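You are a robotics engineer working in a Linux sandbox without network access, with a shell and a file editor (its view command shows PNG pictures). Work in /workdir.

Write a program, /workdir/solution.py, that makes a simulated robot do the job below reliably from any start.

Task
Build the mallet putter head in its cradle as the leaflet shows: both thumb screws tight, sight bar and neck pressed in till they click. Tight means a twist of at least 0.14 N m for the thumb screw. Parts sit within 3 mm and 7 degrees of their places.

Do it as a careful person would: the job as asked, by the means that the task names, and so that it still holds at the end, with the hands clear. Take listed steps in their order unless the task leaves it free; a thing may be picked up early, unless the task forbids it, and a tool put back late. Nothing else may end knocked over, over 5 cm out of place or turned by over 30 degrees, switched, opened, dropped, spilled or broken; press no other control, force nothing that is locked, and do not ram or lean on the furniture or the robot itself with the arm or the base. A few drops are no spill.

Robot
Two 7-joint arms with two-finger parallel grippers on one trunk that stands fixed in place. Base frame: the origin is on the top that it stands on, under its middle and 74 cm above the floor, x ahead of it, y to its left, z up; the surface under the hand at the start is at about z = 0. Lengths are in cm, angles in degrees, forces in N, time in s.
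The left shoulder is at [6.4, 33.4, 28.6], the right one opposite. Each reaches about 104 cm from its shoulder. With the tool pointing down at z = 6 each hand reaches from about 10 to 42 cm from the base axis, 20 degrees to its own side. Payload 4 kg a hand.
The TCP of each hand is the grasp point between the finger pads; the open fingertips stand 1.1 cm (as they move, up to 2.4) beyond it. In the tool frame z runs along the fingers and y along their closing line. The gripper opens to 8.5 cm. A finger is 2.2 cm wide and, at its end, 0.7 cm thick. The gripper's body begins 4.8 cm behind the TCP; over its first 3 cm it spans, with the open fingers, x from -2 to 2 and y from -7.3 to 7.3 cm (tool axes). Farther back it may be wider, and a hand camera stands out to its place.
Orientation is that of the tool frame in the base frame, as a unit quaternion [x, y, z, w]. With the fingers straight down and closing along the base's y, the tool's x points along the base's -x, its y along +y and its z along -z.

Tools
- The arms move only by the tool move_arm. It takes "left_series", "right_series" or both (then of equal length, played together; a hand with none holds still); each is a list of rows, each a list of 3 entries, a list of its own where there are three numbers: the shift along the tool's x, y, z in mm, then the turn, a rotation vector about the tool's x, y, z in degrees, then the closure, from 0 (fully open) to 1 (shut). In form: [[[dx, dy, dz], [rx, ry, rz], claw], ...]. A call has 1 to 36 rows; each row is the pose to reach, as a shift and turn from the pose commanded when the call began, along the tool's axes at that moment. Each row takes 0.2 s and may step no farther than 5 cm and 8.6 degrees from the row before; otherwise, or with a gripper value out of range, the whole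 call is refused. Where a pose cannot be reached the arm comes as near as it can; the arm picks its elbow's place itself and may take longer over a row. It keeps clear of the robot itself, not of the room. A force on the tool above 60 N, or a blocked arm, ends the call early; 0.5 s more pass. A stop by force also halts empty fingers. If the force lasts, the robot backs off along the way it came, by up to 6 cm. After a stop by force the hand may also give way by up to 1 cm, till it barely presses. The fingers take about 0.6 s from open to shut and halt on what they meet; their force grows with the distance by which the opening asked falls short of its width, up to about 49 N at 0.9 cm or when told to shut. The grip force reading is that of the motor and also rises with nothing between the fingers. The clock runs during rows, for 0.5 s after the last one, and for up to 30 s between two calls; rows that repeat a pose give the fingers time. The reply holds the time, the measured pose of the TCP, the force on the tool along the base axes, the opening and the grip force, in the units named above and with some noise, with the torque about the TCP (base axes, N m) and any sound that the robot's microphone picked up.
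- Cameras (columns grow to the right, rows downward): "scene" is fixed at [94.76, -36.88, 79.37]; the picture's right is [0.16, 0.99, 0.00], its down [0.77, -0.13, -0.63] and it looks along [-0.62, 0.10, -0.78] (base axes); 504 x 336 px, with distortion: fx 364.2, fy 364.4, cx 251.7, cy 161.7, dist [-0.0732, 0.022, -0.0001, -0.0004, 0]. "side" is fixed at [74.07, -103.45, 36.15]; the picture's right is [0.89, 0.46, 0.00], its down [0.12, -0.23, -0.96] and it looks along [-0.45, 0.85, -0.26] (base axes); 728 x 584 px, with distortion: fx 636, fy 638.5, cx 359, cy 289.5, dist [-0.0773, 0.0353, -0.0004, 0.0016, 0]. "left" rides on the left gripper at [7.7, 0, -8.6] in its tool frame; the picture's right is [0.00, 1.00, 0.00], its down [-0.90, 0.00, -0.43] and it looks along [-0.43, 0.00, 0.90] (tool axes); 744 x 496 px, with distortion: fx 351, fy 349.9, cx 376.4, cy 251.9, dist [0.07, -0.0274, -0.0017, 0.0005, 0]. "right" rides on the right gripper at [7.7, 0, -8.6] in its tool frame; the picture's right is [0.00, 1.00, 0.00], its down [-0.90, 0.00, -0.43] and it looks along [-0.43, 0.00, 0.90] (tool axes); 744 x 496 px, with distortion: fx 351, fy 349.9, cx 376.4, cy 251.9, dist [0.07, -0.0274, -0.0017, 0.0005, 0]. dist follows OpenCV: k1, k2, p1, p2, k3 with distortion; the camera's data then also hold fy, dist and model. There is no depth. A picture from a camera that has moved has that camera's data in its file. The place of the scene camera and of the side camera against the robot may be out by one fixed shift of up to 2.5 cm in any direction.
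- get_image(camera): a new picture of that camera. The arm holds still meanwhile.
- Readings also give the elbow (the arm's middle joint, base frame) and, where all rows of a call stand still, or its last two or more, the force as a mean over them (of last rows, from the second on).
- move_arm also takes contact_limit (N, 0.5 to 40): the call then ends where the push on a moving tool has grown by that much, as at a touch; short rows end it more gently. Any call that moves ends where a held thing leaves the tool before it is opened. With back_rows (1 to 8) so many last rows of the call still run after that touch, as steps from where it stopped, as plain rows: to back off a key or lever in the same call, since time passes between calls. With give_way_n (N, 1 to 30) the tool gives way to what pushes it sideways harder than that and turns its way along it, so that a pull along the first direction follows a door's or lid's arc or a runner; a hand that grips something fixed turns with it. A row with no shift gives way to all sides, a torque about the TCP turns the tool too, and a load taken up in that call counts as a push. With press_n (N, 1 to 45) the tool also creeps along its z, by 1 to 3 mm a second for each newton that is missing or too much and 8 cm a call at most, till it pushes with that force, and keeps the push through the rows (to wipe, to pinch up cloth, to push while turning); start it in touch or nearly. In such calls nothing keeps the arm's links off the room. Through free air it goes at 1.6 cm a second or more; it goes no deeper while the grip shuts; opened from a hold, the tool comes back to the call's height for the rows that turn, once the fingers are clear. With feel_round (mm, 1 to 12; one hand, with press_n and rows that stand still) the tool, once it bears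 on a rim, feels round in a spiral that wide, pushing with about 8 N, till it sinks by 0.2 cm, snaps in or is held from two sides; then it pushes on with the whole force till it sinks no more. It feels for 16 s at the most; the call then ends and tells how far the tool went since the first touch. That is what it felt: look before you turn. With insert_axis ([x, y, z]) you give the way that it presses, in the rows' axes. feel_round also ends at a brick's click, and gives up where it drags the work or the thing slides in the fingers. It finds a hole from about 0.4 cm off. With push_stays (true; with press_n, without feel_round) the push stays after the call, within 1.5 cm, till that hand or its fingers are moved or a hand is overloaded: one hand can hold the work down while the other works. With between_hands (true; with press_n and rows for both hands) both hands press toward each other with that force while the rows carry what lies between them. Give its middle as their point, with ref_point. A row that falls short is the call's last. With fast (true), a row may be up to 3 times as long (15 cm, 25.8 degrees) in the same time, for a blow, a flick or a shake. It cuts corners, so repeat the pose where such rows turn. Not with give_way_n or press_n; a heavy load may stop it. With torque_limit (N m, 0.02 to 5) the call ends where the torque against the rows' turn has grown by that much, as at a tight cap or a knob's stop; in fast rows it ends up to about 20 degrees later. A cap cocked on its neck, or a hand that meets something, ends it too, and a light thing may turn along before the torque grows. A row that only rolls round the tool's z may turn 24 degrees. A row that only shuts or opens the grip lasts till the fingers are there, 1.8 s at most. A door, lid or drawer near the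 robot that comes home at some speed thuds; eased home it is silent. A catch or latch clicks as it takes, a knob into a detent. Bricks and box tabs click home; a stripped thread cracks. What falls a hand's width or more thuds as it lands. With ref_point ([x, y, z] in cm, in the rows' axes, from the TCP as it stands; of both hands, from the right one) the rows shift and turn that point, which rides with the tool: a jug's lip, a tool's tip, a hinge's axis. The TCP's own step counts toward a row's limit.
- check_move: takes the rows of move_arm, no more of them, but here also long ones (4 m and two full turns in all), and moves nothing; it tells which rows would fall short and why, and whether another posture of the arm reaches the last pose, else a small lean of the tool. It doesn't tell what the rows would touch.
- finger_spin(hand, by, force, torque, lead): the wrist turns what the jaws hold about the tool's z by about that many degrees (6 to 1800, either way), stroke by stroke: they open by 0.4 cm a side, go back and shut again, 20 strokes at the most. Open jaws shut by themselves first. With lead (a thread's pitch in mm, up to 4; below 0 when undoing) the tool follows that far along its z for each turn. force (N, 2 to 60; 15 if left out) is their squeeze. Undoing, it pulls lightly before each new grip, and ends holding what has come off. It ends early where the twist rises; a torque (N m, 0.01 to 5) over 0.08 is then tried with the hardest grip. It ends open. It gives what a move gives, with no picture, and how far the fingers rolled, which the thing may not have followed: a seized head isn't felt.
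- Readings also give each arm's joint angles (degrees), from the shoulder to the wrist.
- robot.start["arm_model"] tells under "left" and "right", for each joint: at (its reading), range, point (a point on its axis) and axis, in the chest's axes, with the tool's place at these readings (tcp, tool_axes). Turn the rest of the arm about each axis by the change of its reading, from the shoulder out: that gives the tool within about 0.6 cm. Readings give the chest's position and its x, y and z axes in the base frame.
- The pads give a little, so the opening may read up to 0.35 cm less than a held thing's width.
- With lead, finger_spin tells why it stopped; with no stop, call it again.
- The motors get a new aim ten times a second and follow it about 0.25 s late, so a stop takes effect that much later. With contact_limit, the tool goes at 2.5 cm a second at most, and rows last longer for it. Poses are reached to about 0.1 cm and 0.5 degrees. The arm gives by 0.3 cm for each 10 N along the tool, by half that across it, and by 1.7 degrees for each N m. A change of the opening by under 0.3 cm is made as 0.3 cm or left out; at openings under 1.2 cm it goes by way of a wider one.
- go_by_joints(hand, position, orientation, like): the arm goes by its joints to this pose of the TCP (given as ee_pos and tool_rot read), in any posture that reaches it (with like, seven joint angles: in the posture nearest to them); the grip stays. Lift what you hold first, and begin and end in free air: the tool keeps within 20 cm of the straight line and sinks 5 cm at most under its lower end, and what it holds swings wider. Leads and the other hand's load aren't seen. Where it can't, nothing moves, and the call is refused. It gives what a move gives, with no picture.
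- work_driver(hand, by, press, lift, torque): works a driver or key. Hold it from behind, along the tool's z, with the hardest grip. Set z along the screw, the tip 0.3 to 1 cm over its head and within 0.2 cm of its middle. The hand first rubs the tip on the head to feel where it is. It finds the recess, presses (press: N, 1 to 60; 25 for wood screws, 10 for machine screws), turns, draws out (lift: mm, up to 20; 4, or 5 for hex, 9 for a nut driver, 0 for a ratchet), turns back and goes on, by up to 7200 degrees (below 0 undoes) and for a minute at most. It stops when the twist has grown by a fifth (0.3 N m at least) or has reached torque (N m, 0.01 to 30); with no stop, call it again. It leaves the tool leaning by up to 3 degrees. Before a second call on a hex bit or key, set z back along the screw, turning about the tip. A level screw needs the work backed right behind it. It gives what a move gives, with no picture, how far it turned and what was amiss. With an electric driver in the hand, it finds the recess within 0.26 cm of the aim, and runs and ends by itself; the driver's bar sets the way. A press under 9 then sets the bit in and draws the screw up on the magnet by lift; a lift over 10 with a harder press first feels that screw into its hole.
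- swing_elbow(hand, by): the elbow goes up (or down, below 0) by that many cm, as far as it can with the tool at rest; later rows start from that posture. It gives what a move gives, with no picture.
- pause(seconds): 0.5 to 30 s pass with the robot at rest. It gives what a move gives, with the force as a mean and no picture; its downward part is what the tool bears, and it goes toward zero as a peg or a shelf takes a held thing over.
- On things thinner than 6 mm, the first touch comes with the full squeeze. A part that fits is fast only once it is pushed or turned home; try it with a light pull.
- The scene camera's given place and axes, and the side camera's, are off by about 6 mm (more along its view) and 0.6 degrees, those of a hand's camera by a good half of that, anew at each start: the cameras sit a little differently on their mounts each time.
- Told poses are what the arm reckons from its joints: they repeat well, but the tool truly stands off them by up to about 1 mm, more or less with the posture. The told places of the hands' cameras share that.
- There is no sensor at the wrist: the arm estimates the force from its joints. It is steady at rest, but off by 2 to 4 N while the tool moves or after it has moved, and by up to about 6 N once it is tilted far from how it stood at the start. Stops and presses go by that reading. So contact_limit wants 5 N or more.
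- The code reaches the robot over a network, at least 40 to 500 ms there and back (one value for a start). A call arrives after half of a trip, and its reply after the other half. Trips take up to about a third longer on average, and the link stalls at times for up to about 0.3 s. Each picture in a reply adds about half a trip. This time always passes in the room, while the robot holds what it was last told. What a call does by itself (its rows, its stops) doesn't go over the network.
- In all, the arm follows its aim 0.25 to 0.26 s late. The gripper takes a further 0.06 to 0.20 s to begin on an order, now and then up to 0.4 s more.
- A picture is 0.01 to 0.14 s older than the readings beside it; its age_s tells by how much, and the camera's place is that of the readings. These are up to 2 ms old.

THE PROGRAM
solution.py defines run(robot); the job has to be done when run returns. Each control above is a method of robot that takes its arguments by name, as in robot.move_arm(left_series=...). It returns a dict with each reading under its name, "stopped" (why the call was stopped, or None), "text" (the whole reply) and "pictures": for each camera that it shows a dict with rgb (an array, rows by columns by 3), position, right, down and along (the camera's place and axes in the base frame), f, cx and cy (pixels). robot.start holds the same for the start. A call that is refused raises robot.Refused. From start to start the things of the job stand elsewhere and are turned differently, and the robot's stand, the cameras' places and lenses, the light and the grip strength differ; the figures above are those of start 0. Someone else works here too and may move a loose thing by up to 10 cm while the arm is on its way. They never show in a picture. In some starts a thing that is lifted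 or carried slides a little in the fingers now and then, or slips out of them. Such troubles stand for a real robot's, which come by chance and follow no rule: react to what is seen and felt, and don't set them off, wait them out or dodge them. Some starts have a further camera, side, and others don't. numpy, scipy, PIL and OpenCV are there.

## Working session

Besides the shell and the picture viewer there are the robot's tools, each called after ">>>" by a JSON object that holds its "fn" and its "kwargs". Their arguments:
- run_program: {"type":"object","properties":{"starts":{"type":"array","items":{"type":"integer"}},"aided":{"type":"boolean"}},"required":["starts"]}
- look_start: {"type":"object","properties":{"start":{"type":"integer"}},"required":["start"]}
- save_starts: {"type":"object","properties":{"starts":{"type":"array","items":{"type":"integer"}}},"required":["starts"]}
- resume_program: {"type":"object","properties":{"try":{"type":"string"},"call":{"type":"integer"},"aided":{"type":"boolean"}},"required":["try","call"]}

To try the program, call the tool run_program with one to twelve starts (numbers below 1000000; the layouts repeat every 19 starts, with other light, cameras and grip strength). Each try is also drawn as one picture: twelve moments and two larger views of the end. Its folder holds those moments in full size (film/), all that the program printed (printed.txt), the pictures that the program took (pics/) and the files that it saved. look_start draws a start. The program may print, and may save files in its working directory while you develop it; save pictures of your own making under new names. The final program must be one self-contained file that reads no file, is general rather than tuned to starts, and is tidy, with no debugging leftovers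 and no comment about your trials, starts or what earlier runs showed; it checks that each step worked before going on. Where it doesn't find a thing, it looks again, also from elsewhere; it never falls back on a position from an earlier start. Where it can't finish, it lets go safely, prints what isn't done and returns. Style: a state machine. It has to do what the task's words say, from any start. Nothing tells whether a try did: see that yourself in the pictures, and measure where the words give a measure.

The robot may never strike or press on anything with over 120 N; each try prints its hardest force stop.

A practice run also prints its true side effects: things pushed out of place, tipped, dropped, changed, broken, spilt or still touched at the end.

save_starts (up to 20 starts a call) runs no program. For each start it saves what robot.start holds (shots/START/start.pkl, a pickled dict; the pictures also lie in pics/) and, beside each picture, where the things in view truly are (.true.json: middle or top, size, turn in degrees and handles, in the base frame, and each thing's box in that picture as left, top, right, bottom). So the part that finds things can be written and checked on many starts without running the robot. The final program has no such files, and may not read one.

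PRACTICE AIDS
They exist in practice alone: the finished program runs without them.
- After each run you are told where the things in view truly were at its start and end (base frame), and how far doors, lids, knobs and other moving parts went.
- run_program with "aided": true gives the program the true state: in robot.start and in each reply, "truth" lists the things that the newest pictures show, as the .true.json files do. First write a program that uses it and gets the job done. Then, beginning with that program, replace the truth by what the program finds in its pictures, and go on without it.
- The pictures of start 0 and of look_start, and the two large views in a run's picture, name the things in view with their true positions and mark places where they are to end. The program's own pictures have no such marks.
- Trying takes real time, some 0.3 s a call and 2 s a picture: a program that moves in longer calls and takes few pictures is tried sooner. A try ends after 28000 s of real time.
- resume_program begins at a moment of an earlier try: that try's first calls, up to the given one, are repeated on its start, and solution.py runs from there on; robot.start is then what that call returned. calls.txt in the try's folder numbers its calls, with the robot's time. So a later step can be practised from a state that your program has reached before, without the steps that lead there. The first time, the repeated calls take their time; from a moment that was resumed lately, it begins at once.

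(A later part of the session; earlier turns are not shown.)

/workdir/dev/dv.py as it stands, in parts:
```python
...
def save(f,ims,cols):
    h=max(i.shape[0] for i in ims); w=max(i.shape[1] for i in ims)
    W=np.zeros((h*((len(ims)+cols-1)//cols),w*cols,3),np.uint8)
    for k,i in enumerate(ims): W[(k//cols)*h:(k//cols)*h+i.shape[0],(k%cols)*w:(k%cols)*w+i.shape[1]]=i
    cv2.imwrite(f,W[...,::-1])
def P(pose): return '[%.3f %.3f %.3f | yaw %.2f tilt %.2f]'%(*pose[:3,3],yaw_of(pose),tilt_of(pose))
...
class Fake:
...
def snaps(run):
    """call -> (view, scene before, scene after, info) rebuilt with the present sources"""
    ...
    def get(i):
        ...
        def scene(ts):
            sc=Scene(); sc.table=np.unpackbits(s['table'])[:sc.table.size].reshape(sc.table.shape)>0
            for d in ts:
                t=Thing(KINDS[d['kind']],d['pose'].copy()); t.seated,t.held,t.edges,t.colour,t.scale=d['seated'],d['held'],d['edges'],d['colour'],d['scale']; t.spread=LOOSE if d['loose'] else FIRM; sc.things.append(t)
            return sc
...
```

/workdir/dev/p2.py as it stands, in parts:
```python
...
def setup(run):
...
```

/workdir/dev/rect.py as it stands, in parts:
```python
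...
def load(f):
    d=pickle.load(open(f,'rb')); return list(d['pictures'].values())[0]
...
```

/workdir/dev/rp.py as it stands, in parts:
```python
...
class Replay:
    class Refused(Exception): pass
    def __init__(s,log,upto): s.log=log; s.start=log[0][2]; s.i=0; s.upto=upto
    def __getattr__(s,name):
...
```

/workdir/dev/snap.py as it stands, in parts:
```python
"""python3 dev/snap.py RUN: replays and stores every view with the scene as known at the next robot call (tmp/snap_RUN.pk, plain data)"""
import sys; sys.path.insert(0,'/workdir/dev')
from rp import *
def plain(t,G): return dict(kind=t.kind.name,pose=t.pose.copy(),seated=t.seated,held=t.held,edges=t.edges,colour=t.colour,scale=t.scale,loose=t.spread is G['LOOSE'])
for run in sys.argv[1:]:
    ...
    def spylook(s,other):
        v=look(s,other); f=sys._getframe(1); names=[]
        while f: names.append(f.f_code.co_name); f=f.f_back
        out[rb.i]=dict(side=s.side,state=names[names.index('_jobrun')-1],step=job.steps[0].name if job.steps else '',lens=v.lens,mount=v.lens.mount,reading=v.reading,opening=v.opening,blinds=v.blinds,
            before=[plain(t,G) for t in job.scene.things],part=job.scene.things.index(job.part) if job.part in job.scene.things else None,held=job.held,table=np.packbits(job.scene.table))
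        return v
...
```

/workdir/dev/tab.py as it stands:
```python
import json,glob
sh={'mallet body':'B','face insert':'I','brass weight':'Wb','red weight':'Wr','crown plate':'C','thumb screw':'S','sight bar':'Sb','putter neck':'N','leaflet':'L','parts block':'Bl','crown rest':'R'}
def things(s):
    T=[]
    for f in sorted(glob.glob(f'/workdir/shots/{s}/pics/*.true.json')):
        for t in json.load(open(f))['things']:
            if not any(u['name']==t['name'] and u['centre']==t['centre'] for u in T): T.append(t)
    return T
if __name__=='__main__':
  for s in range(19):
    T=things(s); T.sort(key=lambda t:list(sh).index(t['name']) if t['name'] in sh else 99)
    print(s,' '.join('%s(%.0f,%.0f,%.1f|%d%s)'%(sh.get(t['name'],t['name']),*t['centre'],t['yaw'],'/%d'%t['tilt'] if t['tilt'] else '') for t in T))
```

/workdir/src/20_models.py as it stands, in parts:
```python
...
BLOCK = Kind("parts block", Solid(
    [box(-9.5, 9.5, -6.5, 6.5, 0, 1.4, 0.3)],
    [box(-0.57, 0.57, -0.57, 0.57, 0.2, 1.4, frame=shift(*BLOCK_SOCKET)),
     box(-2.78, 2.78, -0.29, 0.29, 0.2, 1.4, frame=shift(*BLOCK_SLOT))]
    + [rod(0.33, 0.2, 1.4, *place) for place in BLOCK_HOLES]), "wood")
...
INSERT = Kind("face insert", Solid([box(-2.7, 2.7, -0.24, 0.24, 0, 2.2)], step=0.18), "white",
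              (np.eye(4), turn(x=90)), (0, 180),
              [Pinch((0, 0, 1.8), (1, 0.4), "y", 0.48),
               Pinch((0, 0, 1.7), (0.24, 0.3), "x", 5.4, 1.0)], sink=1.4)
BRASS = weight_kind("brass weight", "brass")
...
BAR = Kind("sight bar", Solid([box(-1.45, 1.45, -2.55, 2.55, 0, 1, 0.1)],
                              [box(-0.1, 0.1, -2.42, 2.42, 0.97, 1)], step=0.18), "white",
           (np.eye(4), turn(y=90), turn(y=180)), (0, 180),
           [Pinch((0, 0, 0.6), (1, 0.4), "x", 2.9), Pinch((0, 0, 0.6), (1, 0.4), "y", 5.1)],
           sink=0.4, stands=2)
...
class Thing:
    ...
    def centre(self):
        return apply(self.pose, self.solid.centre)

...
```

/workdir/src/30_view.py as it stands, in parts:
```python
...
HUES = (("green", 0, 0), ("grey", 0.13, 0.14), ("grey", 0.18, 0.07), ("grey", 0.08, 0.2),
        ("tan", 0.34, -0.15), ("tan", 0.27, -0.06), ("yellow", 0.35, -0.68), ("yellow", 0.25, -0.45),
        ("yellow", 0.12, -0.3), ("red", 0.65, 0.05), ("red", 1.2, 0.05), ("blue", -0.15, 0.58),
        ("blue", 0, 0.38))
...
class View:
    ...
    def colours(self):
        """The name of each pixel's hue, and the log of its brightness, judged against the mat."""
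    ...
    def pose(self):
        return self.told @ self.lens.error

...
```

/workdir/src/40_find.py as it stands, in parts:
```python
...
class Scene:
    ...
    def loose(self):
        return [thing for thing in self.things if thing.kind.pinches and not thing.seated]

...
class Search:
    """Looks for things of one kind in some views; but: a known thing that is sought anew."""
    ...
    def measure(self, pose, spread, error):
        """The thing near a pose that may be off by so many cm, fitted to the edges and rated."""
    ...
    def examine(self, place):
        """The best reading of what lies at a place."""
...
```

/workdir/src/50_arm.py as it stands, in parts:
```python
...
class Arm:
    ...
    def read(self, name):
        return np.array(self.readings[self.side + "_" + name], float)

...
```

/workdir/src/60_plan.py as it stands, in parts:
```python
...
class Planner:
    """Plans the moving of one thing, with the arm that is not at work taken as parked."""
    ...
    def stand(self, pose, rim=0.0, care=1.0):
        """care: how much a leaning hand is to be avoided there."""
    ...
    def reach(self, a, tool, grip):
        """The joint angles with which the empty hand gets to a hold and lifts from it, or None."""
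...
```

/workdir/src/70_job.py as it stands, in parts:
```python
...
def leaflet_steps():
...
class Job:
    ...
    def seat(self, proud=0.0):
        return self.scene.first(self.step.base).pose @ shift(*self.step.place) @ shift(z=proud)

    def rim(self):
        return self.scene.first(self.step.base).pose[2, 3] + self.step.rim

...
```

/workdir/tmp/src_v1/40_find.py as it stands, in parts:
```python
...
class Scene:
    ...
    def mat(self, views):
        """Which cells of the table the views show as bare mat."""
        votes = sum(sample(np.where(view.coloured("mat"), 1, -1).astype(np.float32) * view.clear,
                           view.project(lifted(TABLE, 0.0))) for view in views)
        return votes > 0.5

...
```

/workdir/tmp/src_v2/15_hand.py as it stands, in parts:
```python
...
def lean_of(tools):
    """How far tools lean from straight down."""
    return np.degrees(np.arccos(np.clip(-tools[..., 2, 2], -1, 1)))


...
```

```bash
cd /workdir && export OMP_NUM_THREADS=1 OPENBLAS_NUM_THREADS=1; cat > dev/p3.py <<'E'
import sys; sys.path.insert(0,'/workdir/dev')
from p2 import *
job,f=setup('008_start21'); sc=job.scene; rig=job.rig
for st in leaflet_steps():
    job.steps=[st]; t=[t for t in sc.loose() if t.kind is st.kind][0]
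    if st.kind in (INSERT,BAR):
        pl=Planner(sc,rig.arms,t); a=pl.stand(t.pose); b=pl.stand(job.seat(st.proud),job.rim(),2.0)
        for g,gr in enumerate(pl.grips):
            if lean_of(gr.pose)<20 and gr.pose[0,0]+gr.pose[1,0]>0: print(st.kind.name,'w',gr.width,'lean %.0f'%lean_of(gr.pose),gr.pose[:3,3].round(2),'c%.2f'%gr.cost,a.costs[:,:,g].ravel().round(1),b.costs[:,:,g].ravel().round(1),[pl.reach(1,x,gr) is not None for x in (*a.tools[:,g],*b.tools[:,g])])
    t.pose=job.seat(); t.seated=True
E
python3 dev/p3.py
```

```text
face insert w 0.48 lean 15 [-0.46  0.    3.53] c0.11 [inf inf inf inf] [inf inf inf inf] [False, False, False, False]
face insert w 0.48 lean 15 [-0.64  0.    4.21] c0.86 [1.7 inf 1.5 0.4] [0.8 1.9 1.4 inf] [True, True, True, False]
face insert w 0.48 lean 0 [-0.    0.    3.99] c0.32 [inf inf 0.6 0.6] [0.1 1.1 inf inf] [True, True, False, False]
face insert w 0.48 lean 0 [-0.    0.    3.79] c0.05 [inf inf 0.6 0.6] [inf inf inf inf] [True, True, False, False]
face insert w 0.48 lean 15 [0.46 0.   3.53] c0.11 [inf inf inf inf] [inf inf inf inf] [False, False, False, False]
face insert w 0.48 lean 15 [0.64 0.   4.21] c0.86 [inf 2.7 0.4 1.5] [0.8 1.7 inf 1. ] [True, True, False, True]
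face insert w 5.4 lean 15 [0.   0.22 3.76] c1.63 [inf inf inf 1.4] [inf inf inf inf] [False, True, False, False]
face insert w 5.4 lean 15 [-0.   -0.42  3.28] c1.04 [inf inf inf inf] [inf inf inf inf] [False, False, False, False]
face insert w 5.4 lean 0 [-0.   -0.    3.53] c1.32 [inf inf 0.6 1.6] [inf inf inf inf] [True, True, False, False]
face insert w 5.4 lean 0 [-0.   -0.    3.38] c1.03 [inf inf 0.6 1.6] [inf inf inf inf] [True, True, False, False]
face insert w 5.4 lean 15 [-0.   -0.22  3.76] c1.63 [inf inf 0.4 inf] [inf inf inf inf] [True, False, False, False]
face insert w 5.4 lean 15 [0.   0.42 3.28] c1.04 [inf inf inf inf] [inf inf inf inf] [False, False, False, False]
sight bar w 2.9 lean 15 [-0.   -0.05  3.1 ] c1.21 [inf inf inf inf] [inf inf inf inf] [False, False, False, False]
sight bar w 2.9 lean 15 [-0.   -0.56  2.7 ] c0.46 [inf inf inf inf] [inf inf inf inf] [False, False, False, False]
sight bar w 2.9 lean 0 [-0.   -0.    2.93] c0.70 [inf inf inf inf] [inf inf inf inf] [False, False, False, False]
sight bar w 2.9 lean 0 [-0.   -0.    2.53] c0.05 [inf inf inf inf] [inf inf inf inf] [False, False, False, False]
sight bar w 2.9 lean 15 [0.   0.05 3.1 ] c1.21 [inf inf inf inf] [inf inf inf inf] [False, False, False, False]
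sight bar w 2.9 lean 15 [0.   0.56 2.7 ] c0.46 [inf inf inf inf] [inf inf inf inf] [False, False, False, False]
sight bar w 5.1 lean 15 [-0.59  0.    2.81] c1.08 [inf inf inf inf] [0.7 2.1 0.9 1.9] [False, False, True, True]
sight bar w 5.1 lean 15 [-0.49  0.    2.43] c0.46 [inf inf inf inf] [inf inf inf inf] [False, False, False, False]
sight bar w 5.1 lean 0 [-0.    0.    2.59] c0.61 [inf inf inf inf] [0.  0.9 0.4 0.4] [False, False, True, True]
sight bar w 5.1 lean 0 [-0.    0.    2.24] c0.05 [inf inf inf inf] [inf inf inf inf] [False, False, False, False]
sight bar w 5.1 lean 15 [0.59 0.   2.81] c1.08 [inf inf inf inf] [1.1 1.5 1.9 0.7] [False, False, True, True]
sight bar w 5.1 lean 15 [0.49 0.   2.43] c0.46 [inf inf inf inf] [inf inf inf inf] [False, False, False, False]
```

>>> {"fn": "run_program", "kwargs": {"starts": [23,30,27], "aided": true}}

```text
start 23: the program ran to its end; ended at 1100 s after 701 calls; force stops 0; side effects: none; picture: runs/011_start23/film.png
truly, at the start (base frame, cm): mallet body middle [13.7, -17.8, 1.3], turned -96.0 degrees; face insert middle [54.1, -32.4, 1.3], turned -54.0 degrees; brass weight middle [25.0, -5.7, 1.1], turned 156.0 degrees; brass weight middle [65.8, -35.8, 1.1], turned 149.0 degrees; red weight middle [51.4, -53.4, 1.1], turned -162.0 degrees; red weight middle [40.1, -40.1, 1.1], turned -14.0 degrees; crown plate middle [14.6, 14.5, 1.1], turned 99.0 degrees; thumb screw middle [31.6, -9.1, 1.0], turned 106.0 degrees; thumb screw middle [28.8, -25.9, 1.0], turned -66.0 degrees; sight bar middle [33.8, -37.7, 0.5], turned -31.0 degrees; putter neck middle [21.2, -29.4, 1.1], turned 25.0 degrees; leaflet middle [51.8, -2.8, 13.3], turned -49.0 degrees; parts block middle [53.9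, -38.8, 0.7], turned -54.0 degrees
truly, at the end (base frame, cm): mallet body middle [35.7, -20.9, 2.1], turned -44.0 degrees; face insert middle [32.5, -24.2, 2.3], turned -44.0 degrees; brass weight middle [37.5, -25.0, 2.3], turned 151.0 degrees; brass weight middle [31.6, -19.3, 2.3], turned 142.0 degrees; red weight middle [40.0, -21.0, 2.3], turned -166.0 degrees; red weight middle [35.5, -16.7, 2.3], turned -19.0 degrees; crown plate middle [36.0, -20.6, 3.0], turned -44.0 degrees; thumb screw middle [38.5, -22.8, 3.3], turned 107.0 degrees; thumb screw middle [33.7, -18.2, 3.3], turned -70.0 degrees; sight bar middle [36.0, -20.6, 3.1], turned -44.0 degrees; putter neck middle [35.9, -27.1, 5.6], turned -44.0 degrees; ferrules carton middle [33.2, 40.3, 2.8], turned -48.0 degrees; leaflet middle [51.8, -2.8, 13.3], turned -49.0 degrees; crown rest middle [13.0, 5.3, 0.5], turned -45.0 degrees; parts block middle [53.9, -38.8, 0.7], turned -54.0 degrees; lead tape carton middle [21.9, 50.2, 2.8], turned -41.0 degrees
21 setbacks: the putter neck is not where it was seen | it has not clicked home | it has not clicked home | it has not clicked home | it has not clicked home | it has not clicked home 
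 Not done: neck pressed in.
calls 701 real 2582 s, of which robot 2501 s

start 30: the program ran to its end; ended at 19 s after 18 calls; force stops 0; side effects: none; picture: runs/011_start30/film.png
truly, at the start (base frame, cm): mallet body middle [27.9, -6.9, 1.3], turned 105.0 degrees; face insert middle [51.2, -31.9, 1.3], turned -37.0 degrees; brass weight middle [41.5, -27.4, 1.9], turned 118.0 degrees; brass weight middle [41.4, -45.2, 1.1], turned -26.0 degrees; red weight middle [44.8, -18.7, 1.1], turned -157.0 degrees; red weight middle [24.5, -24.8, 1.1], turned 109.0 degrees; crown plate middle [6.5, -15.5, 0.4], turned 146.0 degrees; thumb screw middle [25.8, -31.6, 1.0], turned 174.0 degrees; thumb screw middle [62.3, -19.7, 1.0], turned 102.0 degrees; sight bar middle [28.1, -39.0, 0.5], turned -138.0 degrees; putter neck middle [40.0, -51.7, 1.1], turned -173.0 degrees; leaflet middle [49.1, 3.8, 13.3], turned -46.0 degrees; parts block middle [52.8, -38.1, 0.7], turned -37.0 degrees
truly, at the end (base frame, cm): mallet body middle [27.9, -6.9, 1.3], turned 105.0 degrees; face insert middle [51.2, -31.9, 1.3], turned -37.0 degrees; brass weight middle [41.5, -27.4, 1.9], turned 118.0 degrees; brass weight middle [41.4, -45.2, 1.1], turned -26.0 degrees; red weight middle [44.8, -18.7, 1.1], turned -157.0 degrees; red weight middle [24.5, -24.8, 1.1], turned 109.0 degrees; crown plate middle [6.5, -15.5, 0.4], turned 146.0 degrees; thumb screw middle [25.8, -31.6, 1.0], turned 174.0 degrees; thumb screw middle [62.3, -19.7, 1.0], turned 102.0 degrees; sight bar middle [28.1, -39.0, 0.5], turned -138.0 degrees; putter neck middle [40.0, -51.7, 1.1], turned -173.0 degrees; ferrules carton middle [33.2, 40.3, 2.8], turned -48.0 degrees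; lead tape carton middle [21.9, 50.2, 2.8], turned -41.0 degrees; parts block middle [52.8, -38.1, 0.7], turned -37.0 degrees; leaflet middle [49.1, 3.8, 13.3], turned -46.0 degrees
1 setbacks: The cradle is nowhere to be seen. 
 Not done: mallet body into the cradle; face insert into its slot; brass weight into the left front pocket; brass weight into the right front pocket; r
calls 18 real 29 s, of which robot 25 s

start 27: the program ran to its end; ended at 732 s after 430 calls; force stops 0; side effects: none; picture: runs/011_start27/film.png
truly, at the start (base frame, cm): mallet body middle [20.5, 10.5, 1.3], turned -79.0 degrees; face insert middle [32.3, -30.2, 1.3], turned -91.0 degrees; brass weight middle [19.9, -1.7, 1.1], turned 109.0 degrees; brass weight middle [22.4, -18.1, 0.9], turned -118.0 degrees; red weight middle [22.4, -13.8, 0.9], turned 176.0 degrees; red weight middle [21.3, -8.6, 0.9], turned 68.0 degrees; crown plate middle [34.6, 22.8, 1.2], turned 73.0 degrees; thumb screw middle [32.3, 1.8, 1.0], turned -88.0 degrees; thumb screw middle [9.0, -25.9, 1.0], turned 41.0 degrees; sight bar middle [15.4, -21.7, 0.5], turned -143.0 degrees; putter neck middle [43.1, -27.7, 1.1], turned 136.0 degrees; leaflet middle [58.5, -11.8, 13.3], turned -84.0 degrees; crown rest middle [39.5, 21.1, 0.5], turned -108.0 degrees; masking tape middle [70.0, -53.0, 1.3], turned -90.0 degrees; parts block middle [28.2, -35.2, 0.7], turned -91.0 degrees; mug middle [58.0, -73.0, 4.8], turned -50.0 degrees
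truly, at the end (base frame, cm): mallet body middle [30.4, -10.0, 2.1], turned -90.0 degrees; face insert middle [25.7, -10.1, 2.3], turned -90.0 degrees; brass weight middle [28.6, -5.9, 2.3], turned 109.0 degrees; brass weight middle [8.6, -5.1, 0.9], turned -36.0 degrees; red weight middle [22.4, -13.8, 0.9], turned 176.0 degrees; red weight middle [21.3, -8.6, 0.9], turned 68.0 degrees; crown plate middle [34.6, 22.8, 1.2], turned 73.0 degrees; thumb screw middle [32.3, 1.8, 1.0], turned -88.0 degrees; thumb screw middle [9.0, -25.9, 1.0], turned 41.0 degrees; sight bar middle [15.4, -21.7, 0.5], turned -143.0 degrees; putter neck middle [43.1, -27.7, 1.1], turned 136.0 degrees; parts block middle [28.2, -35.2, 0.7], turned -91.0 degrees; crown rest middle [39.5, 21.1, 0.5], turned -108.0 degrees
13 setbacks: the brass weight is not where it was seen | the brass weight slipped out of the fingers | the brass weight slipped out of the fingers | the jaws shut to 0.00 cm, which is not the brass weight | the brass weight is not where it was seen | the brass weight slipped out of the fingers 
 Not done: brass weight into the right front pocket; red weight into the left rear pocket; red weight into the right rear pocket; crown plate on to the
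calls 430 real 1281 s, of which robot 1034 s
```

```bash
cd /workdir && grep -n -E "finger_spin|press_n|heard|>> |target|seat (thumb|sight|putter)" runs/011_start23/trace.txt | cut -c1-330 | sed -n 7,48p
```

```text
206:>> Done: red weight into the right rear pocket
243:>> Done: crown plate on to the body
271:   seat thumb screw 0.85/0.66 (-0.02 +0.07 +0.13|+0.0 -0.0 -0.0)
272:   seat thumb screw 0.87/0.70 (-0.01 +0.00 +0.01|+0.1 -0.0 -0.0)
277:    target z 5.92
280:   #273 finger_spin {'hand': 'left', 'by': 1800, 'force': 20, 'torque': 0.2, 'lead': 1} z6.10 F [3.0, 3.0, 1.0] o 2.93  fingers rolled: 900.0 strokes: 6
281:   #274 finger_spin {'hand': 'left', 'by': 1800, 'force': 20, 'torque': 0.2, 'lead': 1} z6.08 F [0.0, 3.3, 0.5] o 2.93 STOP fingers rolled: 181.0 strokes: 4 stopped: the twist at the wrist rose to the torque asked for
286:   seat thumb screw 0.75/0.77 (-0.03 -0.03 +0.05|+0.0 -0.0 -0.0)
287:   seat thumb screw 0.76/0.80 (+0.03 +0.01 -0.09|+0.0 +0.0 -0.0)
288:>> Done: left thumb screw in and tight
317:   seat thumb screw 0.78/0.68 (+0.02 +0.05 +0.12|+0.0 -0.0 -0.0)
318:   seat thumb screw 0.79/0.71 (-0.02 -0.01 -0.03|+0.0 -0.0 -0.0)
323:    target z 5.92
326:   #315 finger_spin {'hand': 'left', 'by': 1800, 'force': 20, 'torque': 0.2, 'lead': 1} z5.99 F [1.4, -0.1, 1.0] o 2.93  fingers rolled: 880.0 strokes: 6
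327:   #316 finger_spin {'hand': 'left', 'by': 1800, 'force': 20, 'torque': 0.2, 'lead': 1} z5.86 F [0.9, 2.9, 0.1] o 2.93 STOP fingers rolled: 193.0 strokes: 4 stopped: the twist at the wrist rose to the torque asked for
332:   seat thumb screw 0.71/0.79 (-0.01 -0.01 +0.02|-0.0 +0.0 -0.0)
333:   seat thumb screw 0.70/0.81 (+0.03 +0.04 -0.10|-0.0 +0.0 -0.0)
334:>> Done: right thumb screw in and tight
363:   seat sight bar 0.98/0.36 (-0.02 -0.02 +0.18|-0.0 +0.1 -0.2)
364:   seat sight bar 0.97/0.37 (+0.02 -0.02 -0.12|-0.0 +0.0 -0.2)
369:    target z 5.92
373:   #361 move_arm {'press_n': 45} z5.98 F [-8.0, -4.2, 45.2] o 0.0  heard: snap
378:   seat sight bar 0.90/0.38 (-0.01 -0.05 +0.08|+0.0 -0.1 -0.2)
379:   seat sight bar 0.89/0.38 (-0.05 -0.02 -0.21|+0.2 +0.0 -0.1)
380:>> Done: sight bar pressed in
409:   seat putter neck 0.48/0.61 (+0.01 +0.03 +0.04|+0.1 -0.0 -0.5)
410:   seat putter neck 0.62/0.78 (+0.03 +0.03 +0.04|-0.1 -0.1 -0.4)
415:    target z 8.84
419:   #407 move_arm {'press_n': 45} z9.29 F [-8.9, -0.6, 45.0] o 0.0  heard: snap
420:>> neck pressed in: it has not clicked home
425:   seat putter neck 0.55/0.69 (-0.00 -0.03 +0.07|-0.1 -0.3 -0.1)
426:   seat putter neck 0.61/0.73 (+0.01 -0.01 -0.06|-0.2 -0.0 +0.1)
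431:    target z 8.87
435:   #421 move_arm {'press_n': 45} z9.30 F [-8.2, 0.0, 42.9] o 0.0  
436:>> neck pressed in: it has not clicked home
441:   seat putter neck 0.52/0.20 (+0.03 +0.05 +0.03|+0.1 -0.3 -0.3)
442:   seat putter neck 0.54/0.37 (+0.02 +0.01 +0.05|+0.1 -0.1 +0.1)
447:    target z 8.85
451:   #437 move_arm {'press_n': 45} z9.30 F [-9.9, -1.9, 44.7] o 0.0  
452:>> neck pressed in: it has not clicked home
457:   seat putter neck 0.50/0.57 (-0.00 -0.02 +0.10|-0.0 +0.1 +0.2)
458:   seat putter neck 0.68/0.66 (-0.02 +0.01 -0.06|-0.1 +0.1 +0.3)
```

```bash
cd /workdir && cat runs/011_start30/trace.txt | cut -c1-300 | head -20; grep -n "follow" runs/011_start23/trace.txt runs/011_start27/trace.txt | cut -d: -f3- | cut -c1-120
```

```text
SURVEY t=0
   #6 pic
   #7 check right hand would fall short: row 24, 25, 26, 27 (row 24: joint 6, 7 at its end (1 is at the shoulder); short by 0.5 cm and 124.0 degrees; another posture of the arm reaches the last pose)
   #8 pic
   #11 pic
   #12 check right hand would fall short: row 24, 25, 26, 27, 28, 29, 30 (row 24: joint 6, 7 at its end (1 is at the shoulder); short by 0.7 cm and 140.0 degrees; another posture of the arm reaches the last pose)
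   #13 pic
   #16 pic
   #17 check right hand would fall short: row 24 (row 24: joint 6, 7 at its end (1 is at the shoulder); short by 0.3 cm and 105.0 degrees; another posture of the arm reaches the last pose)
   #18 pic
>> The cradle is nowhere to be seen.
GIVE_UP t=18
>> Not done: mallet body into the cradle; face insert into its slot; brass weight into the left front pocket; brass weight into the right front pocket; red weight into the left rear pocket; red weight into the right rear pocket; crown plate on to the body; left thumb screw in and tight; right thumb 
   follow n396 firm 0.77 slid 0.78 (+0.00 +0.00 -0.00|+0.0 +0.0 +0.0)
   follow n25 firm 0.80 slid 0.84 (-0.00 -0.00 +0.00|+0.0 +0.0 +0.0)
   follow n36 firm 0.92 slid 0.92 (+0.00 -0.00 -0.00|+0.0 +0.0 +0.0)
   follow n36 firm 0.84 slid 0.84 (+0.00 +0.00 -0.00|+0.0 +0.0 +0.0)
   follow n34 firm 0.93 slid 0.95 (+0.00 +0.00 -0.00|+0.0 +0.0 +0.0)
   follow n34 firm 0.97 slid 0.97 (+0.00 +0.00 -0.00|+0.0 +0.0 +0.0)
   follow n333 firm 0.79 slid 0.79 (-0.00 -0.00 -0.00|+0.0 +0.0 +0.0)
   follow n35 firm 0.90 slid 0.91 (+0.00 +0.00 -0.00|+0.0 +0.0 +0.0)
   follow n33 firm 0.93 slid 0.93 (+0.00 -0.00 -0.00|+0.0 +0.0 +0.0)
   follow n186 firm 0.96 slid 0.96 (+0.00 +0.00 -0.00|+0.0 +0.0 +0.0)
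   follow n79 firm 0.63 slid 0.66 (+0.00 +0.00 -0.00|+0.0 +0.0 +0.0)
   follow n397 firm 0.87 slid 0.87 (+0.00 -0.00 -0.00|+0.0 +0.0 +0.0)
   follow n30 firm 0.95 slid 0.96 (+0.00 -0.00 -0.00|+0.0 +0.0 +0.0)
   follow n38 firm 0.92 slid 0.92 (+0.00 +0.00 -0.00|+0.0 +0.0 +0.0)
   follow n32 firm 0.89 slid 0.94 (-0.01 +0.00 -0.07|+0.1 +8.2 -0.2)
   follow n31 firm 0.96 slid 0.99 (-0.00 -0.00 +0.00|+0.0 +0.0 +0.0)
   follow n39 firm 0.12 slid 0.93 (+0.01 -0.00 +0.13|+0.1 +0.1 +0.1)
   follow n40 firm 0.92 slid 0.93 (-0.00 +0.00 -0.00|+0.0 +0.0 +0.0)
```

```bash
cd /workdir && sed -n '/face insert into its slot/,$p' runs/011_start27/trace.txt | grep -v -E "pic$|^(CHOOSE|CARRY|ALIGN|LOWER|PLAN|APPROACH|LOCATE)|fit anchor" | sed -e 's/stopped in row/row/; s/; the commanded.*//; s/brass weight into the//; s/the force on the tool changed by as much as was asked/touch/' | cut -c1-200 | head -95
```

```text
>> Done: face insert into its slot
    brass weight [19.94 -1.70 -0.00|y2.1 t0.0] 0.68/0.66 s18 
    left w1.2 seat=True cost 0.0 n1 pick [ 37. -68.   4.   0.   0.  40.] place [ 45. -60.   5.   0.  -0.  30.] [28.65 -5.92 1.21|y150.1 t0.0]
PICK t=132
   #97 move_arm {'contact_limit': 15} z6.05 F [0.8, -1.3, 1.4] o 3.24  
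   #98 move_arm {'contact_limit': 10} z3.86 F [0.5, -1.0, -0.7] o 3.24  
   follow n38 firm 0.92 slid 0.92 (+0.00 +0.00 -0.00|+0.0 +0.0 +0.0)
    place z 5.10
   #109 move_arm {'contact_limit': 10} z6.93 F [-0.1, 0.1, 1.3] o 1.32  
   #113 move_arm {'contact_limit': 8} z5.15 F [-0.9, 0.3, 4.0] o 1.32  
RELEASE t=153
CHECK t=156
   seat brass weight 0.76/0.83 (-0.03 +0.05 -0.00|-0.0 -0.0 +0.0)
>> Done:  left front pocket
>>  right front pocket: the brass weight is not where it was seen
    brass weight [21.47 -17.63 0.90|y-19.6 t90.0] 0.56/0.76 s0 
    missing ['brass weight', 'thumb screw']
SEARCH t=165
   #125 swing_elbow {'hand': 'left', 'by': 30} z18.18 F [2.2, 1.0, 0.0] o 8.53  
   #127 check left hand would fall short: row 25, 26, 27, 28, 29, 30, 31, 32 (row 25: the arm would meet the robot's body; short by 0.1 cm and 71.0 degrees; another posture of the arm reaches the last
   #128 check left hand would fall short: row 24, 25, 26, 27, 28, 29 (row 24: the arm would meet the robot's body; short by 0.1 cm and 77.0 degrees; another posture of the arm reaches the last pose)
   #135 swing_elbow {'hand': 'left', 'by': 30} z10.79 F [0.7, 0.0, -1.3] o 8.53  
    brass weight [21.46 -17.56 0.90|y-26.7 t90.0] 0.56/0.53 s18 
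    missing ['parts block']
    left w2.1 seat=False cost 11.8 n3 pick [ 54. -72.   3.   0.  -0. -47.] place [ 40. -78.   3.   0.   0.  33.] [13.49 -6.96 0.90|y-31.0 t90.0]
PICK t=199
   #141 move_arm {'contact_limit': 15} z5.06 F [0.4, 1.0, 1.9] o 4.16  
   #142 move_arm {'contact_limit': 10} z2.91 F [1.6, 0.9, 1.5] o 4.16  
   #148 move_arm {} z5.84 F [1.2, 0.6, -0.3] o 0.0 STOP row 4 (left hand): the held thing left the tool
LOST t=210
>>  right front pocket: the brass weight slipped out of the fingers
SEARCH t=212
   #155 swing_elbow {'hand': 'left', 'by': 30} z10.65 F [-0.1, 2.3, 0.8] o 8.53  
   #157 check left hand would fall short: row 25, 26, 27 (row 25: the arm would meet the robot's body; short by 0.0 cm and 35.0 degrees; another posture of the arm reaches the last pose)
   #158 check left hand would fall short: row 24 (row 24: the arm would meet the robot's body; short by 0.0 cm and 40.0 degrees; another posture of the arm reaches the last pose)
    brass weight [21.16 -17.41 0.82|y58.4 t86.9] 0.61/0.52 s18 LOOSE
    left w2.1 seat=False cost 11.9 n3 pick [ 52. -74.   3.   2.  -2. -42.] place [ 40. -78.   3.   0.   0.  33.] [13.49 -6.96 0.90|y135.0 t90.0]
PICK t=237
   #167 move_arm {'contact_limit': 15} z4.78 F [2.5, 1.2, 1.1] o 4.13  
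   #168 move_arm {'contact_limit': 10} z2.82 F [2.1, -0.4, 1.2] o 4.13  
   follow n32 firm 0.89 slid 0.94 (-0.01 +0.00 -0.07|+0.1 +8.2 -0.2)
    place z 2.83
   #179 move_arm {'contact_limit': 10} z3.34 F [1.3, 1.4, 0.5] o 2.24  
   #183 move_arm {'contact_limit': 8} z2.86 F [1.1, 0.8, -1.1] o 2.19  
RELEASE t=260
    brass weight [14.09 -7.59 0.90|y51.3 t90.0] 0.54/0.66 s18 
    left w1.2 seat=False cost 7.3 n2 pick [ 32. -41.   3. -45.  -1. -89.] place [ 63. -71.   3.  -9.  44.  11.] [14.25 -6.20 0.00|y120.0 t0.0]
PICK t=284
   #197 move_arm {'contact_limit': 15} z4.58 F [1.1, 0.7, 1.2] o 3.24  
   #198 move_arm {'contact_limit': 10} z2.92 F [-0.3, 2.5, 0.8] o 3.24  
   #206 move_arm {} z7.90 F [1.0, 0.1, 2.4] o 0.0 STOP row 4 (left hand): the held thing left the tool
LOST t=297
>>  right front pocket: the brass weight slipped out of the fingers
SEARCH t=298
   #215 check left hand would fall short: row 24, 25, 26, 27, 28, 29 (row 24: the arm would meet the robot's body; short by 0.1 cm and 62.0 degrees; another posture of the arm reaches the last pose)
   #216 check left hand would fall short: row 25, 26, 27 (row 25: the arm would meet the robot's body; short by 0.1 cm and 55.0 degrees; another posture of the arm reaches the last pose)
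   #217 check left hand would fall short: row 25, 26, 27, 28, 29, 30, 31 (row 25: the arm would meet the robot's body; short by 0.1 cm and 58.0 degrees; another posture of the arm reaches the last pos
   #221 swing_elbow {'hand': 'left', 'by': 30} z10.81 F [1.5, 0.8, 0.0] o 8.53  
    brass weight [13.27 -7.83 0.91|y52.7 t90.0] 0.64/0.72 s18 
    left w1.2 seat=False cost 7.3 n2 pick [ 35. -43.   3. -45.   3. -94.] place [ 63. -71.   3.  -9.  44.  11.] [14.25 -6.20 0.00|y120.0 t0.0]
PICK t=328
   #227 move_arm {'contact_limit': 15} z4.65 F [2.1, 1.5, 1.6] o 3.24  
   #228 move_arm {'contact_limit': 10} z2.87 F [0.3, -0.2, 0.4] o 3.24  
>>  right front pocket: the jaws shut to 0.00 cm, which is not the brass weight
>>  right front pocket: the brass weight is not where it was seen
    brass weight [13.33 -7.86 0.90|y52.4 t90.0] 0.61/0.83 s0 
    brass weight [19.16 -12.87 0.91|y-83.9 t90.0] 0.55/0.67 s18 
    left w2.1 seat=False cost 11.8 n3 pick [ 49. -75.   3.  -0.  -0. -91.] place [ 40. -78.   3.   0.   0.  33.] [13.14 -6.96 0.90|y135.0 t90.0]
PICK t=368
   #249 move_arm {'contact_limit': 15} z4.92 F [0.9, -0.2, -0.7] o 4.13  
   #250 move_arm {'contact_limit': 10} z2.90 F [0.6, 0.7, 2.9] o 4.13  
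   follow n31 firm 0.96 slid 0.99 (-0.00 -0.00 +0.00|+0.0 +0.0 +0.0)
    place z 2.83
   #260 move_arm {'contact_limit': 10} z3.23 F [1.7, -0.9, 1.0] o 2.19  
   #264 move_arm {'contact_limit': 8} z2.79 F [0.9, -0.4, 0.0] o 2.19  
RELEASE t=390
   #273 swing_elbow {'hand': 'left', 'by': 30} z10.78 F [1.1, -0.2, -0.9] o 8.53  
    brass weight [13.08 -6.83 0.91|y42.2 t90.0] 0.58/0.71 s18 
    left w1.2 seat=False cost 7.3 n2 pick [ 32. -42.   3. -45.   1. -91.] place [ 63. -71.   3.  -9.  44.  11.] [14.25 -6.20 0.00|y120.0 t0.0]
PICK t=419
   #280 move_arm {'contact_limit': 15} z4.68 F [1.2, 1.6, 1.5] o 3.24  
   #281 move_arm {'contact_limit': 10} z2.84 F [1.1, 1.0, 1.0] o 3.24  
   #287 move_arm {} z4.06 F [1.2, 0.3, -3.1] o 0.0 STOP row 3 (left hand): the held thing left the tool
LOST t=429
>>  right front pocket: the brass weight slipped out of the fingers
SEARCH t=432
    brass weight [1.98 -12.92 0.91|y109.7 t90.0] 0.64/0.69 s18 
    left w1.8 seat=False cost 10.7 n3 pick [ 45. -95.   3.  -0.   0.  23.] place [ 40. -79.   3.   0.   0. -56.] [13.14 -6.96 0.90|y-31.0 t90.0]
PICK t=450
   #302 move_arm {'contact_limit': 15} z5.28 F [3.0, -0.3, 1.6] o 3.81  
   #303 move_arm {'contact_limit': 10} z3.25 F [0.5, 0.3, 1.9] o 3.81  
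   follow n39 firm 0.12 slid 0.93 (+0.01 -0.00 +0.13|+0.1 +0.1 +0.1)
    place z 3.37
   #314 move_arm {'contact_limit': 10} z3.71 F [1.0, 1.7, 1.6] o 1.67  
   #318 move_arm {'contact_limit': 8} z3.44 F [1.6, 1.5, 3.1] o 1.67  
```

```bash
cd /workdir && sed -n 395,419p runs/011_start23/trace.txt | cut -c1-150; python3 - <<'E'
import pickle
log=pickle.load(open('runs/011_start23/log.pk','rb'))
last=None
for i,(n,k,r) in enumerate(log[:412]):
    for t in r.get('truth') or []:
        if t['name']=='putter neck' and i>392 and t['centre'][2]!=last: last=t['centre'][2]; print(i,n,t['centre'],t['tilt'])
E
```

```text
   #387 pic
   follow n79 firm 0.63 slid 0.66 (+0.00 +0.00 -0.00|+0.0 +0.0 +0.0)
   fit anchor cradle 0.78 (-0.05 -0.00 -0.03|-0.0 -0.0 +0.1)
   fit anchor mallet body 0.80 (-0.01 -0.00 +0.00|-0.0 +0.0 -0.0)
    place z 7.34
LOWER t=667
   #388 move_arm {'contact_limit': 10} z9.49 F [-0.2, 0.1, -1.3] o 2.68  
   #392 move_arm {'contact_limit': 8} z7.28 F [1.8, 1.0, -0.2] o 2.68  
RELEASE t=675
CHECK t=678
   #397 swing_elbow {'hand': 'right', 'by': 30} z13.60 F [0.3, -0.5, 0.7] o 8.47  
   #398 pic
   fit anchor cradle 0.72 (+0.06 -0.02 +0.01|+0.0 -0.0 -0.1)
   fit anchor mallet body 0.72 (-0.00 -0.01 -0.00|-0.0 +0.0 -0.0)
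   seat putter neck 0.48/0.61 (+0.01 +0.03 +0.04|+0.1 -0.0 -0.5)
   seat putter neck 0.62/0.78 (+0.03 +0.03 +0.04|-0.1 -0.1 -0.4)
FASTEN t=682
   #401 pic
   fit anchor cradle 0.73 (-0.04 +0.03 +0.03|-0.0 -0.0 +0.1)
   fit anchor mallet body 0.70 (-0.00 +0.00 +0.00|+0.0 -0.0 -0.0)
    target z 8.84
PRESS t=686
   #402 move_arm {'contact_limit': 10} z9.79 F [1.5, 0.1, 2.6] o 0.0  
   #406 move_arm {'contact_limit': 8} z9.44 F [0.1, -1.4, 3.1] o 0.0 STOP stopped in row 5 (right hand): the force on the tool changed by as much as w
   #407 move_arm {'press_n': 45} z9.29 F [-8.9, -0.6, 45.0] o 0.0  heard: snap
393 move_arm [35.8, -27.1, 5.8] 0
407 move_arm [35.9, -27.0, 5.6] 0
```

```bash
cd /workdir && export OMP_NUM_THREADS=1 OPENBLAS_NUM_THREADS=1; grep -n -E "pic$|not where|missing|^LOCATE|^SEARCH" runs/011_start27/trace.txt | sed -n 20,44p | cut -c1-90 | tr '\n' ';'; sed -i "s/s.log=log; s.start=log\[0\]\[2\]/s.log=log; s.start=log[0][2]/" dev/rp.py; python3 dev/ov.py 011_start27 122,136 2.2 150,110 raw
```

```text
78:   #78 pic;88:   #88 pic;94:LOCATE t=117;95:   #91 pic;100:   #96 pic;104:   #103 pic;107:   #108 pic;117:   #118 pic;123:LOCATE t=158;124:   #121 pic;125:>> brass weight into the right front pocket: the brass weight is not where it was seen;127:    missing ['brass weight', 'thumb screw'];129:SEARCH t=165;131:   #126 pic;133:LOCATE t=175;136:   #131 pic;138:   #136 pic;140:    missing ['parts block'];144:   #140 pic;148:   #147 pic;154:SEARCH t=212;155:   #152 pic;157:LOCATE t=213;159:   #156 pic;162:   #162 pic;Traceback (most recent call last):
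  File "/workdir/dev/ov.py", line 53, in <module>
    v,things,centre=out[c]; things=[t for t in things if t.kind.name!='leaflet']
                    ~~~^^^
KeyError: 122
```

```bash
cd /workdir && export OMP_NUM_THREADS=1 OPENBLAS_NUM_THREADS=1; python3 dev/ov.py 011_start27 121,131,136 1.0 && python3 -c "
import cv2; print(cv2.imread('tmp/ov.png').shape)"
```

```text
(992, 1488, 3)
```

View /workdir/tmp/ov.png

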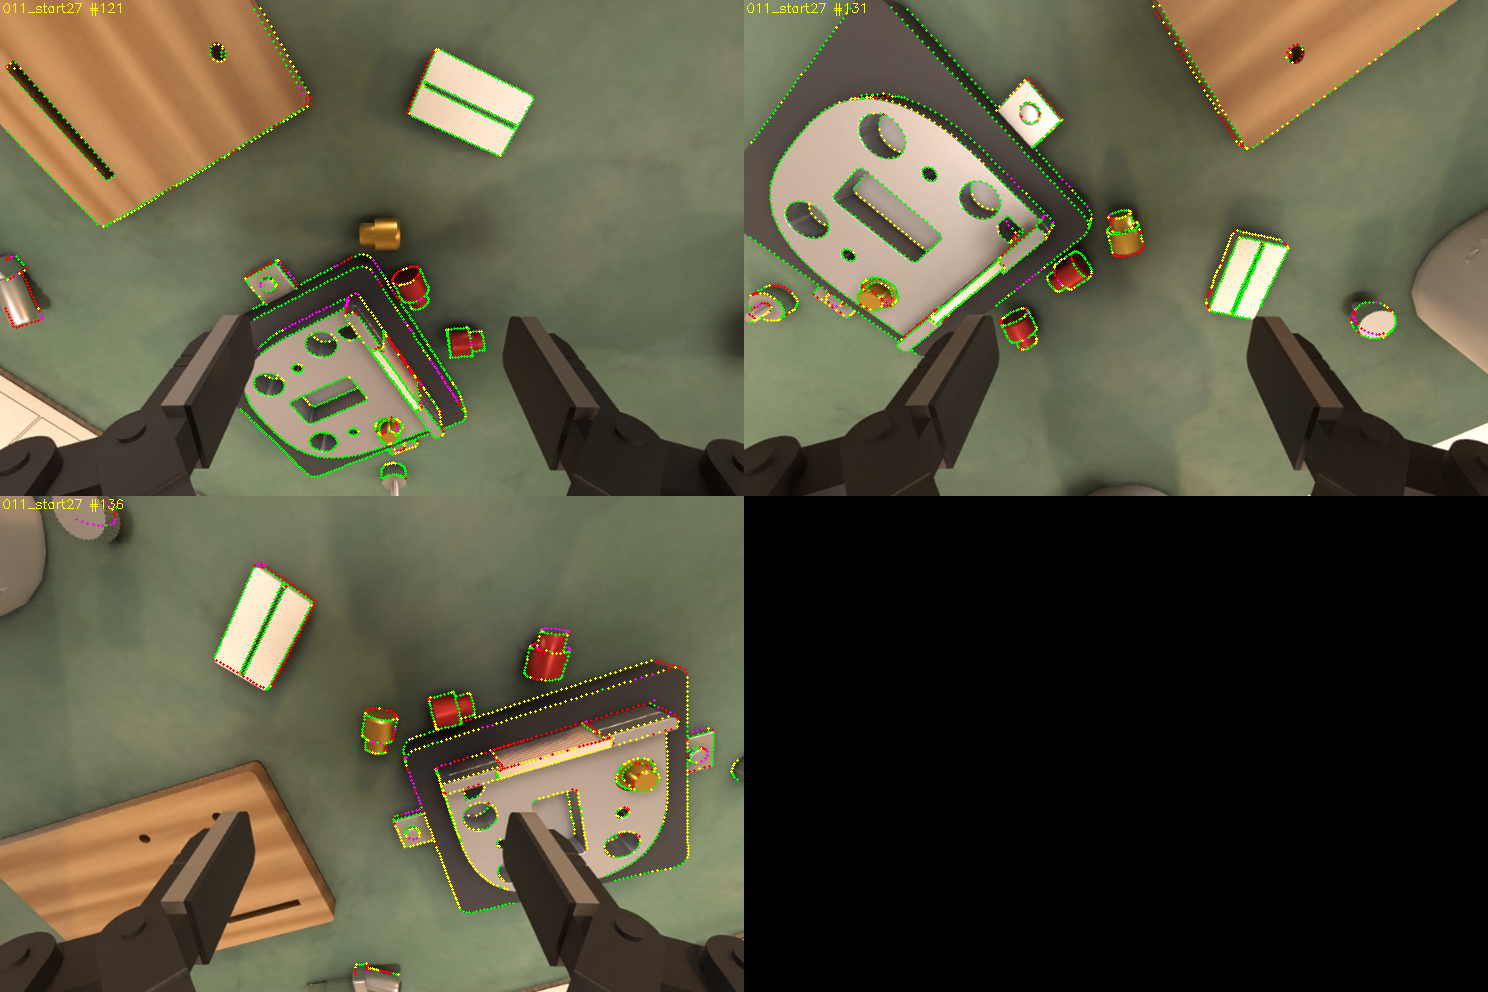

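```bash
cd /workdir && export OMP_NUM_THREADS=1 OPENBLAS_NUM_THREADS=1; python3 - <<'E'
f='dev/snap.py'; s=open(f).read()
s=s.replace("held=job.held,","held=job.hold.pose.copy() if job.hold else None,mat=job.scene.mat.astype(np.float16),")
s=s.replace("edges=t.edges,","matches=t.matches,")
open(f,'w').write(s)
f='dev/dv.py'; s=open(f).read()
s=s.replace("t.seated,t.held,t.edges,t.colour,t.scale=d['seated'],d['held'],d['edges'],d['colour'],d['scale']","t.seated,t.held,t.matches,t.colour,t.scale=d['seated'],d['held'],d.get('matches',np.full(30,d.get('edges',0.))),d['colour'],d['scale']")
s+='''
def huemap(v):
    pal={'green':(0,110,0),'grey':(150,150,150),'tan':(200,140,80),'yellow':(255,230,0),'red':(255,0,0),'blue':(0,60,255)}
    im=np.array([pal[n] for n,_,_ in HUES],np.uint8)[v.colours[0]]; im[~v.clear]//=3; return im
def logs_at(v,px,r=3):
    logs=np.log(cv2.GaussianBlur(v.image,(0,0),.7)+6); red,blue,light=logs[...,0]-logs[...,1],logs[...,2]-logs[...,1],logs[...,1]
    green=v.clear&(red<-.05)&(blue<0)&(red+blue<-.25); ref=[np.median(p[green]) for p in(red,blue,light)] if green.sum()>500 else [-.14,-.2,np.median(light)]
    x,y=map(int,px); return np.round([np.median(p[y-r:y+r+1,x-r:x+r+1])-m for p,m in zip((red,blue,light),ref)],2),np.round(ref,2),int(green.sum())
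'''
open(f,'w').write(s)
E
(python3 dev/snap.py 011_start27 & python3 dev/snap.py 011_start23; wait); cat > tmp/t.py <<'E'
import sys; sys.path.insert(0,'/workdir/dev')
from dv import *
S,get=snaps('011_start27'); ims=[]
for c,pts in((121,[(385,235),(150,100),(410,288),(600,100)]),(136,[(380,228),(100,380),(450,215),(600,60)])):
    v,b,a=get(c); ims.append(cv2.resize(huemap(v),None,fx=.8,fy=.8)); print(c,[logs_at(v,p)[0] for p in pts],logs_at(v,pts[0])[1:])
    for t in b.things:
        if t.kind in(BRASS,BLOCK) and not t.seated:
            s=Search(b,t.kind,[v],t); r=s.measure(t.pose,t.spread,.4); e=s.examine(t.centre[:2]); print('  ',t.kind.name,P(t.pose),'%.2f/%.2f'%(r.edges,r.colour),'%.2f/%.2f'%(e.edges,e.colour))
save('tmp/a.png',ims,2)
E
python3 tmp/t.py
```

```text
011_start23 108 views; replayed to 701 of 702
011_start27 77 views; replayed to 430 of 431
121 [array([ 0.46, -0.79, -0.32], dtype=float32), array([ 0.38, -0.17,  0.2 ], dtype=float32), array([ 1.41,  0.  , -1.15], dtype=float32), array([0.02, 0.  , 0.04], dtype=float32)] (array([-0.07, -0.25,  4.84], dtype=float32), 86082)
   brass weight [21.470 -17.631 0.902 | yaw -19.60 tilt 90.00] 0.70/0.18 0.37/0.46
   parts block [28.257 -35.107 0.037 | yaw -91.17 tilt 0.00] 0.00/0.00 0.00/0.00
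136 [array([ 0.41, -0.57,  0.13], dtype=float32), array([ 0.41, -0.19,  0.1 ], dtype=float32), array([ 1.28,  0.09, -0.66], dtype=float32), array([ 0.  , -0.  , -0.01], dtype=float32)] (array([-0.07, -0.26,  4.81], dtype=float32), 96169)
   parts block [28.257 -35.107 0.037 | yaw -91.17 tilt 0.00] 0.00/0.00 0.00/0.00
   brass weight [21.414 -17.530 0.902 | yaw -26.14 tilt 90.00] 0.56/0.51 0.55/0.52
```

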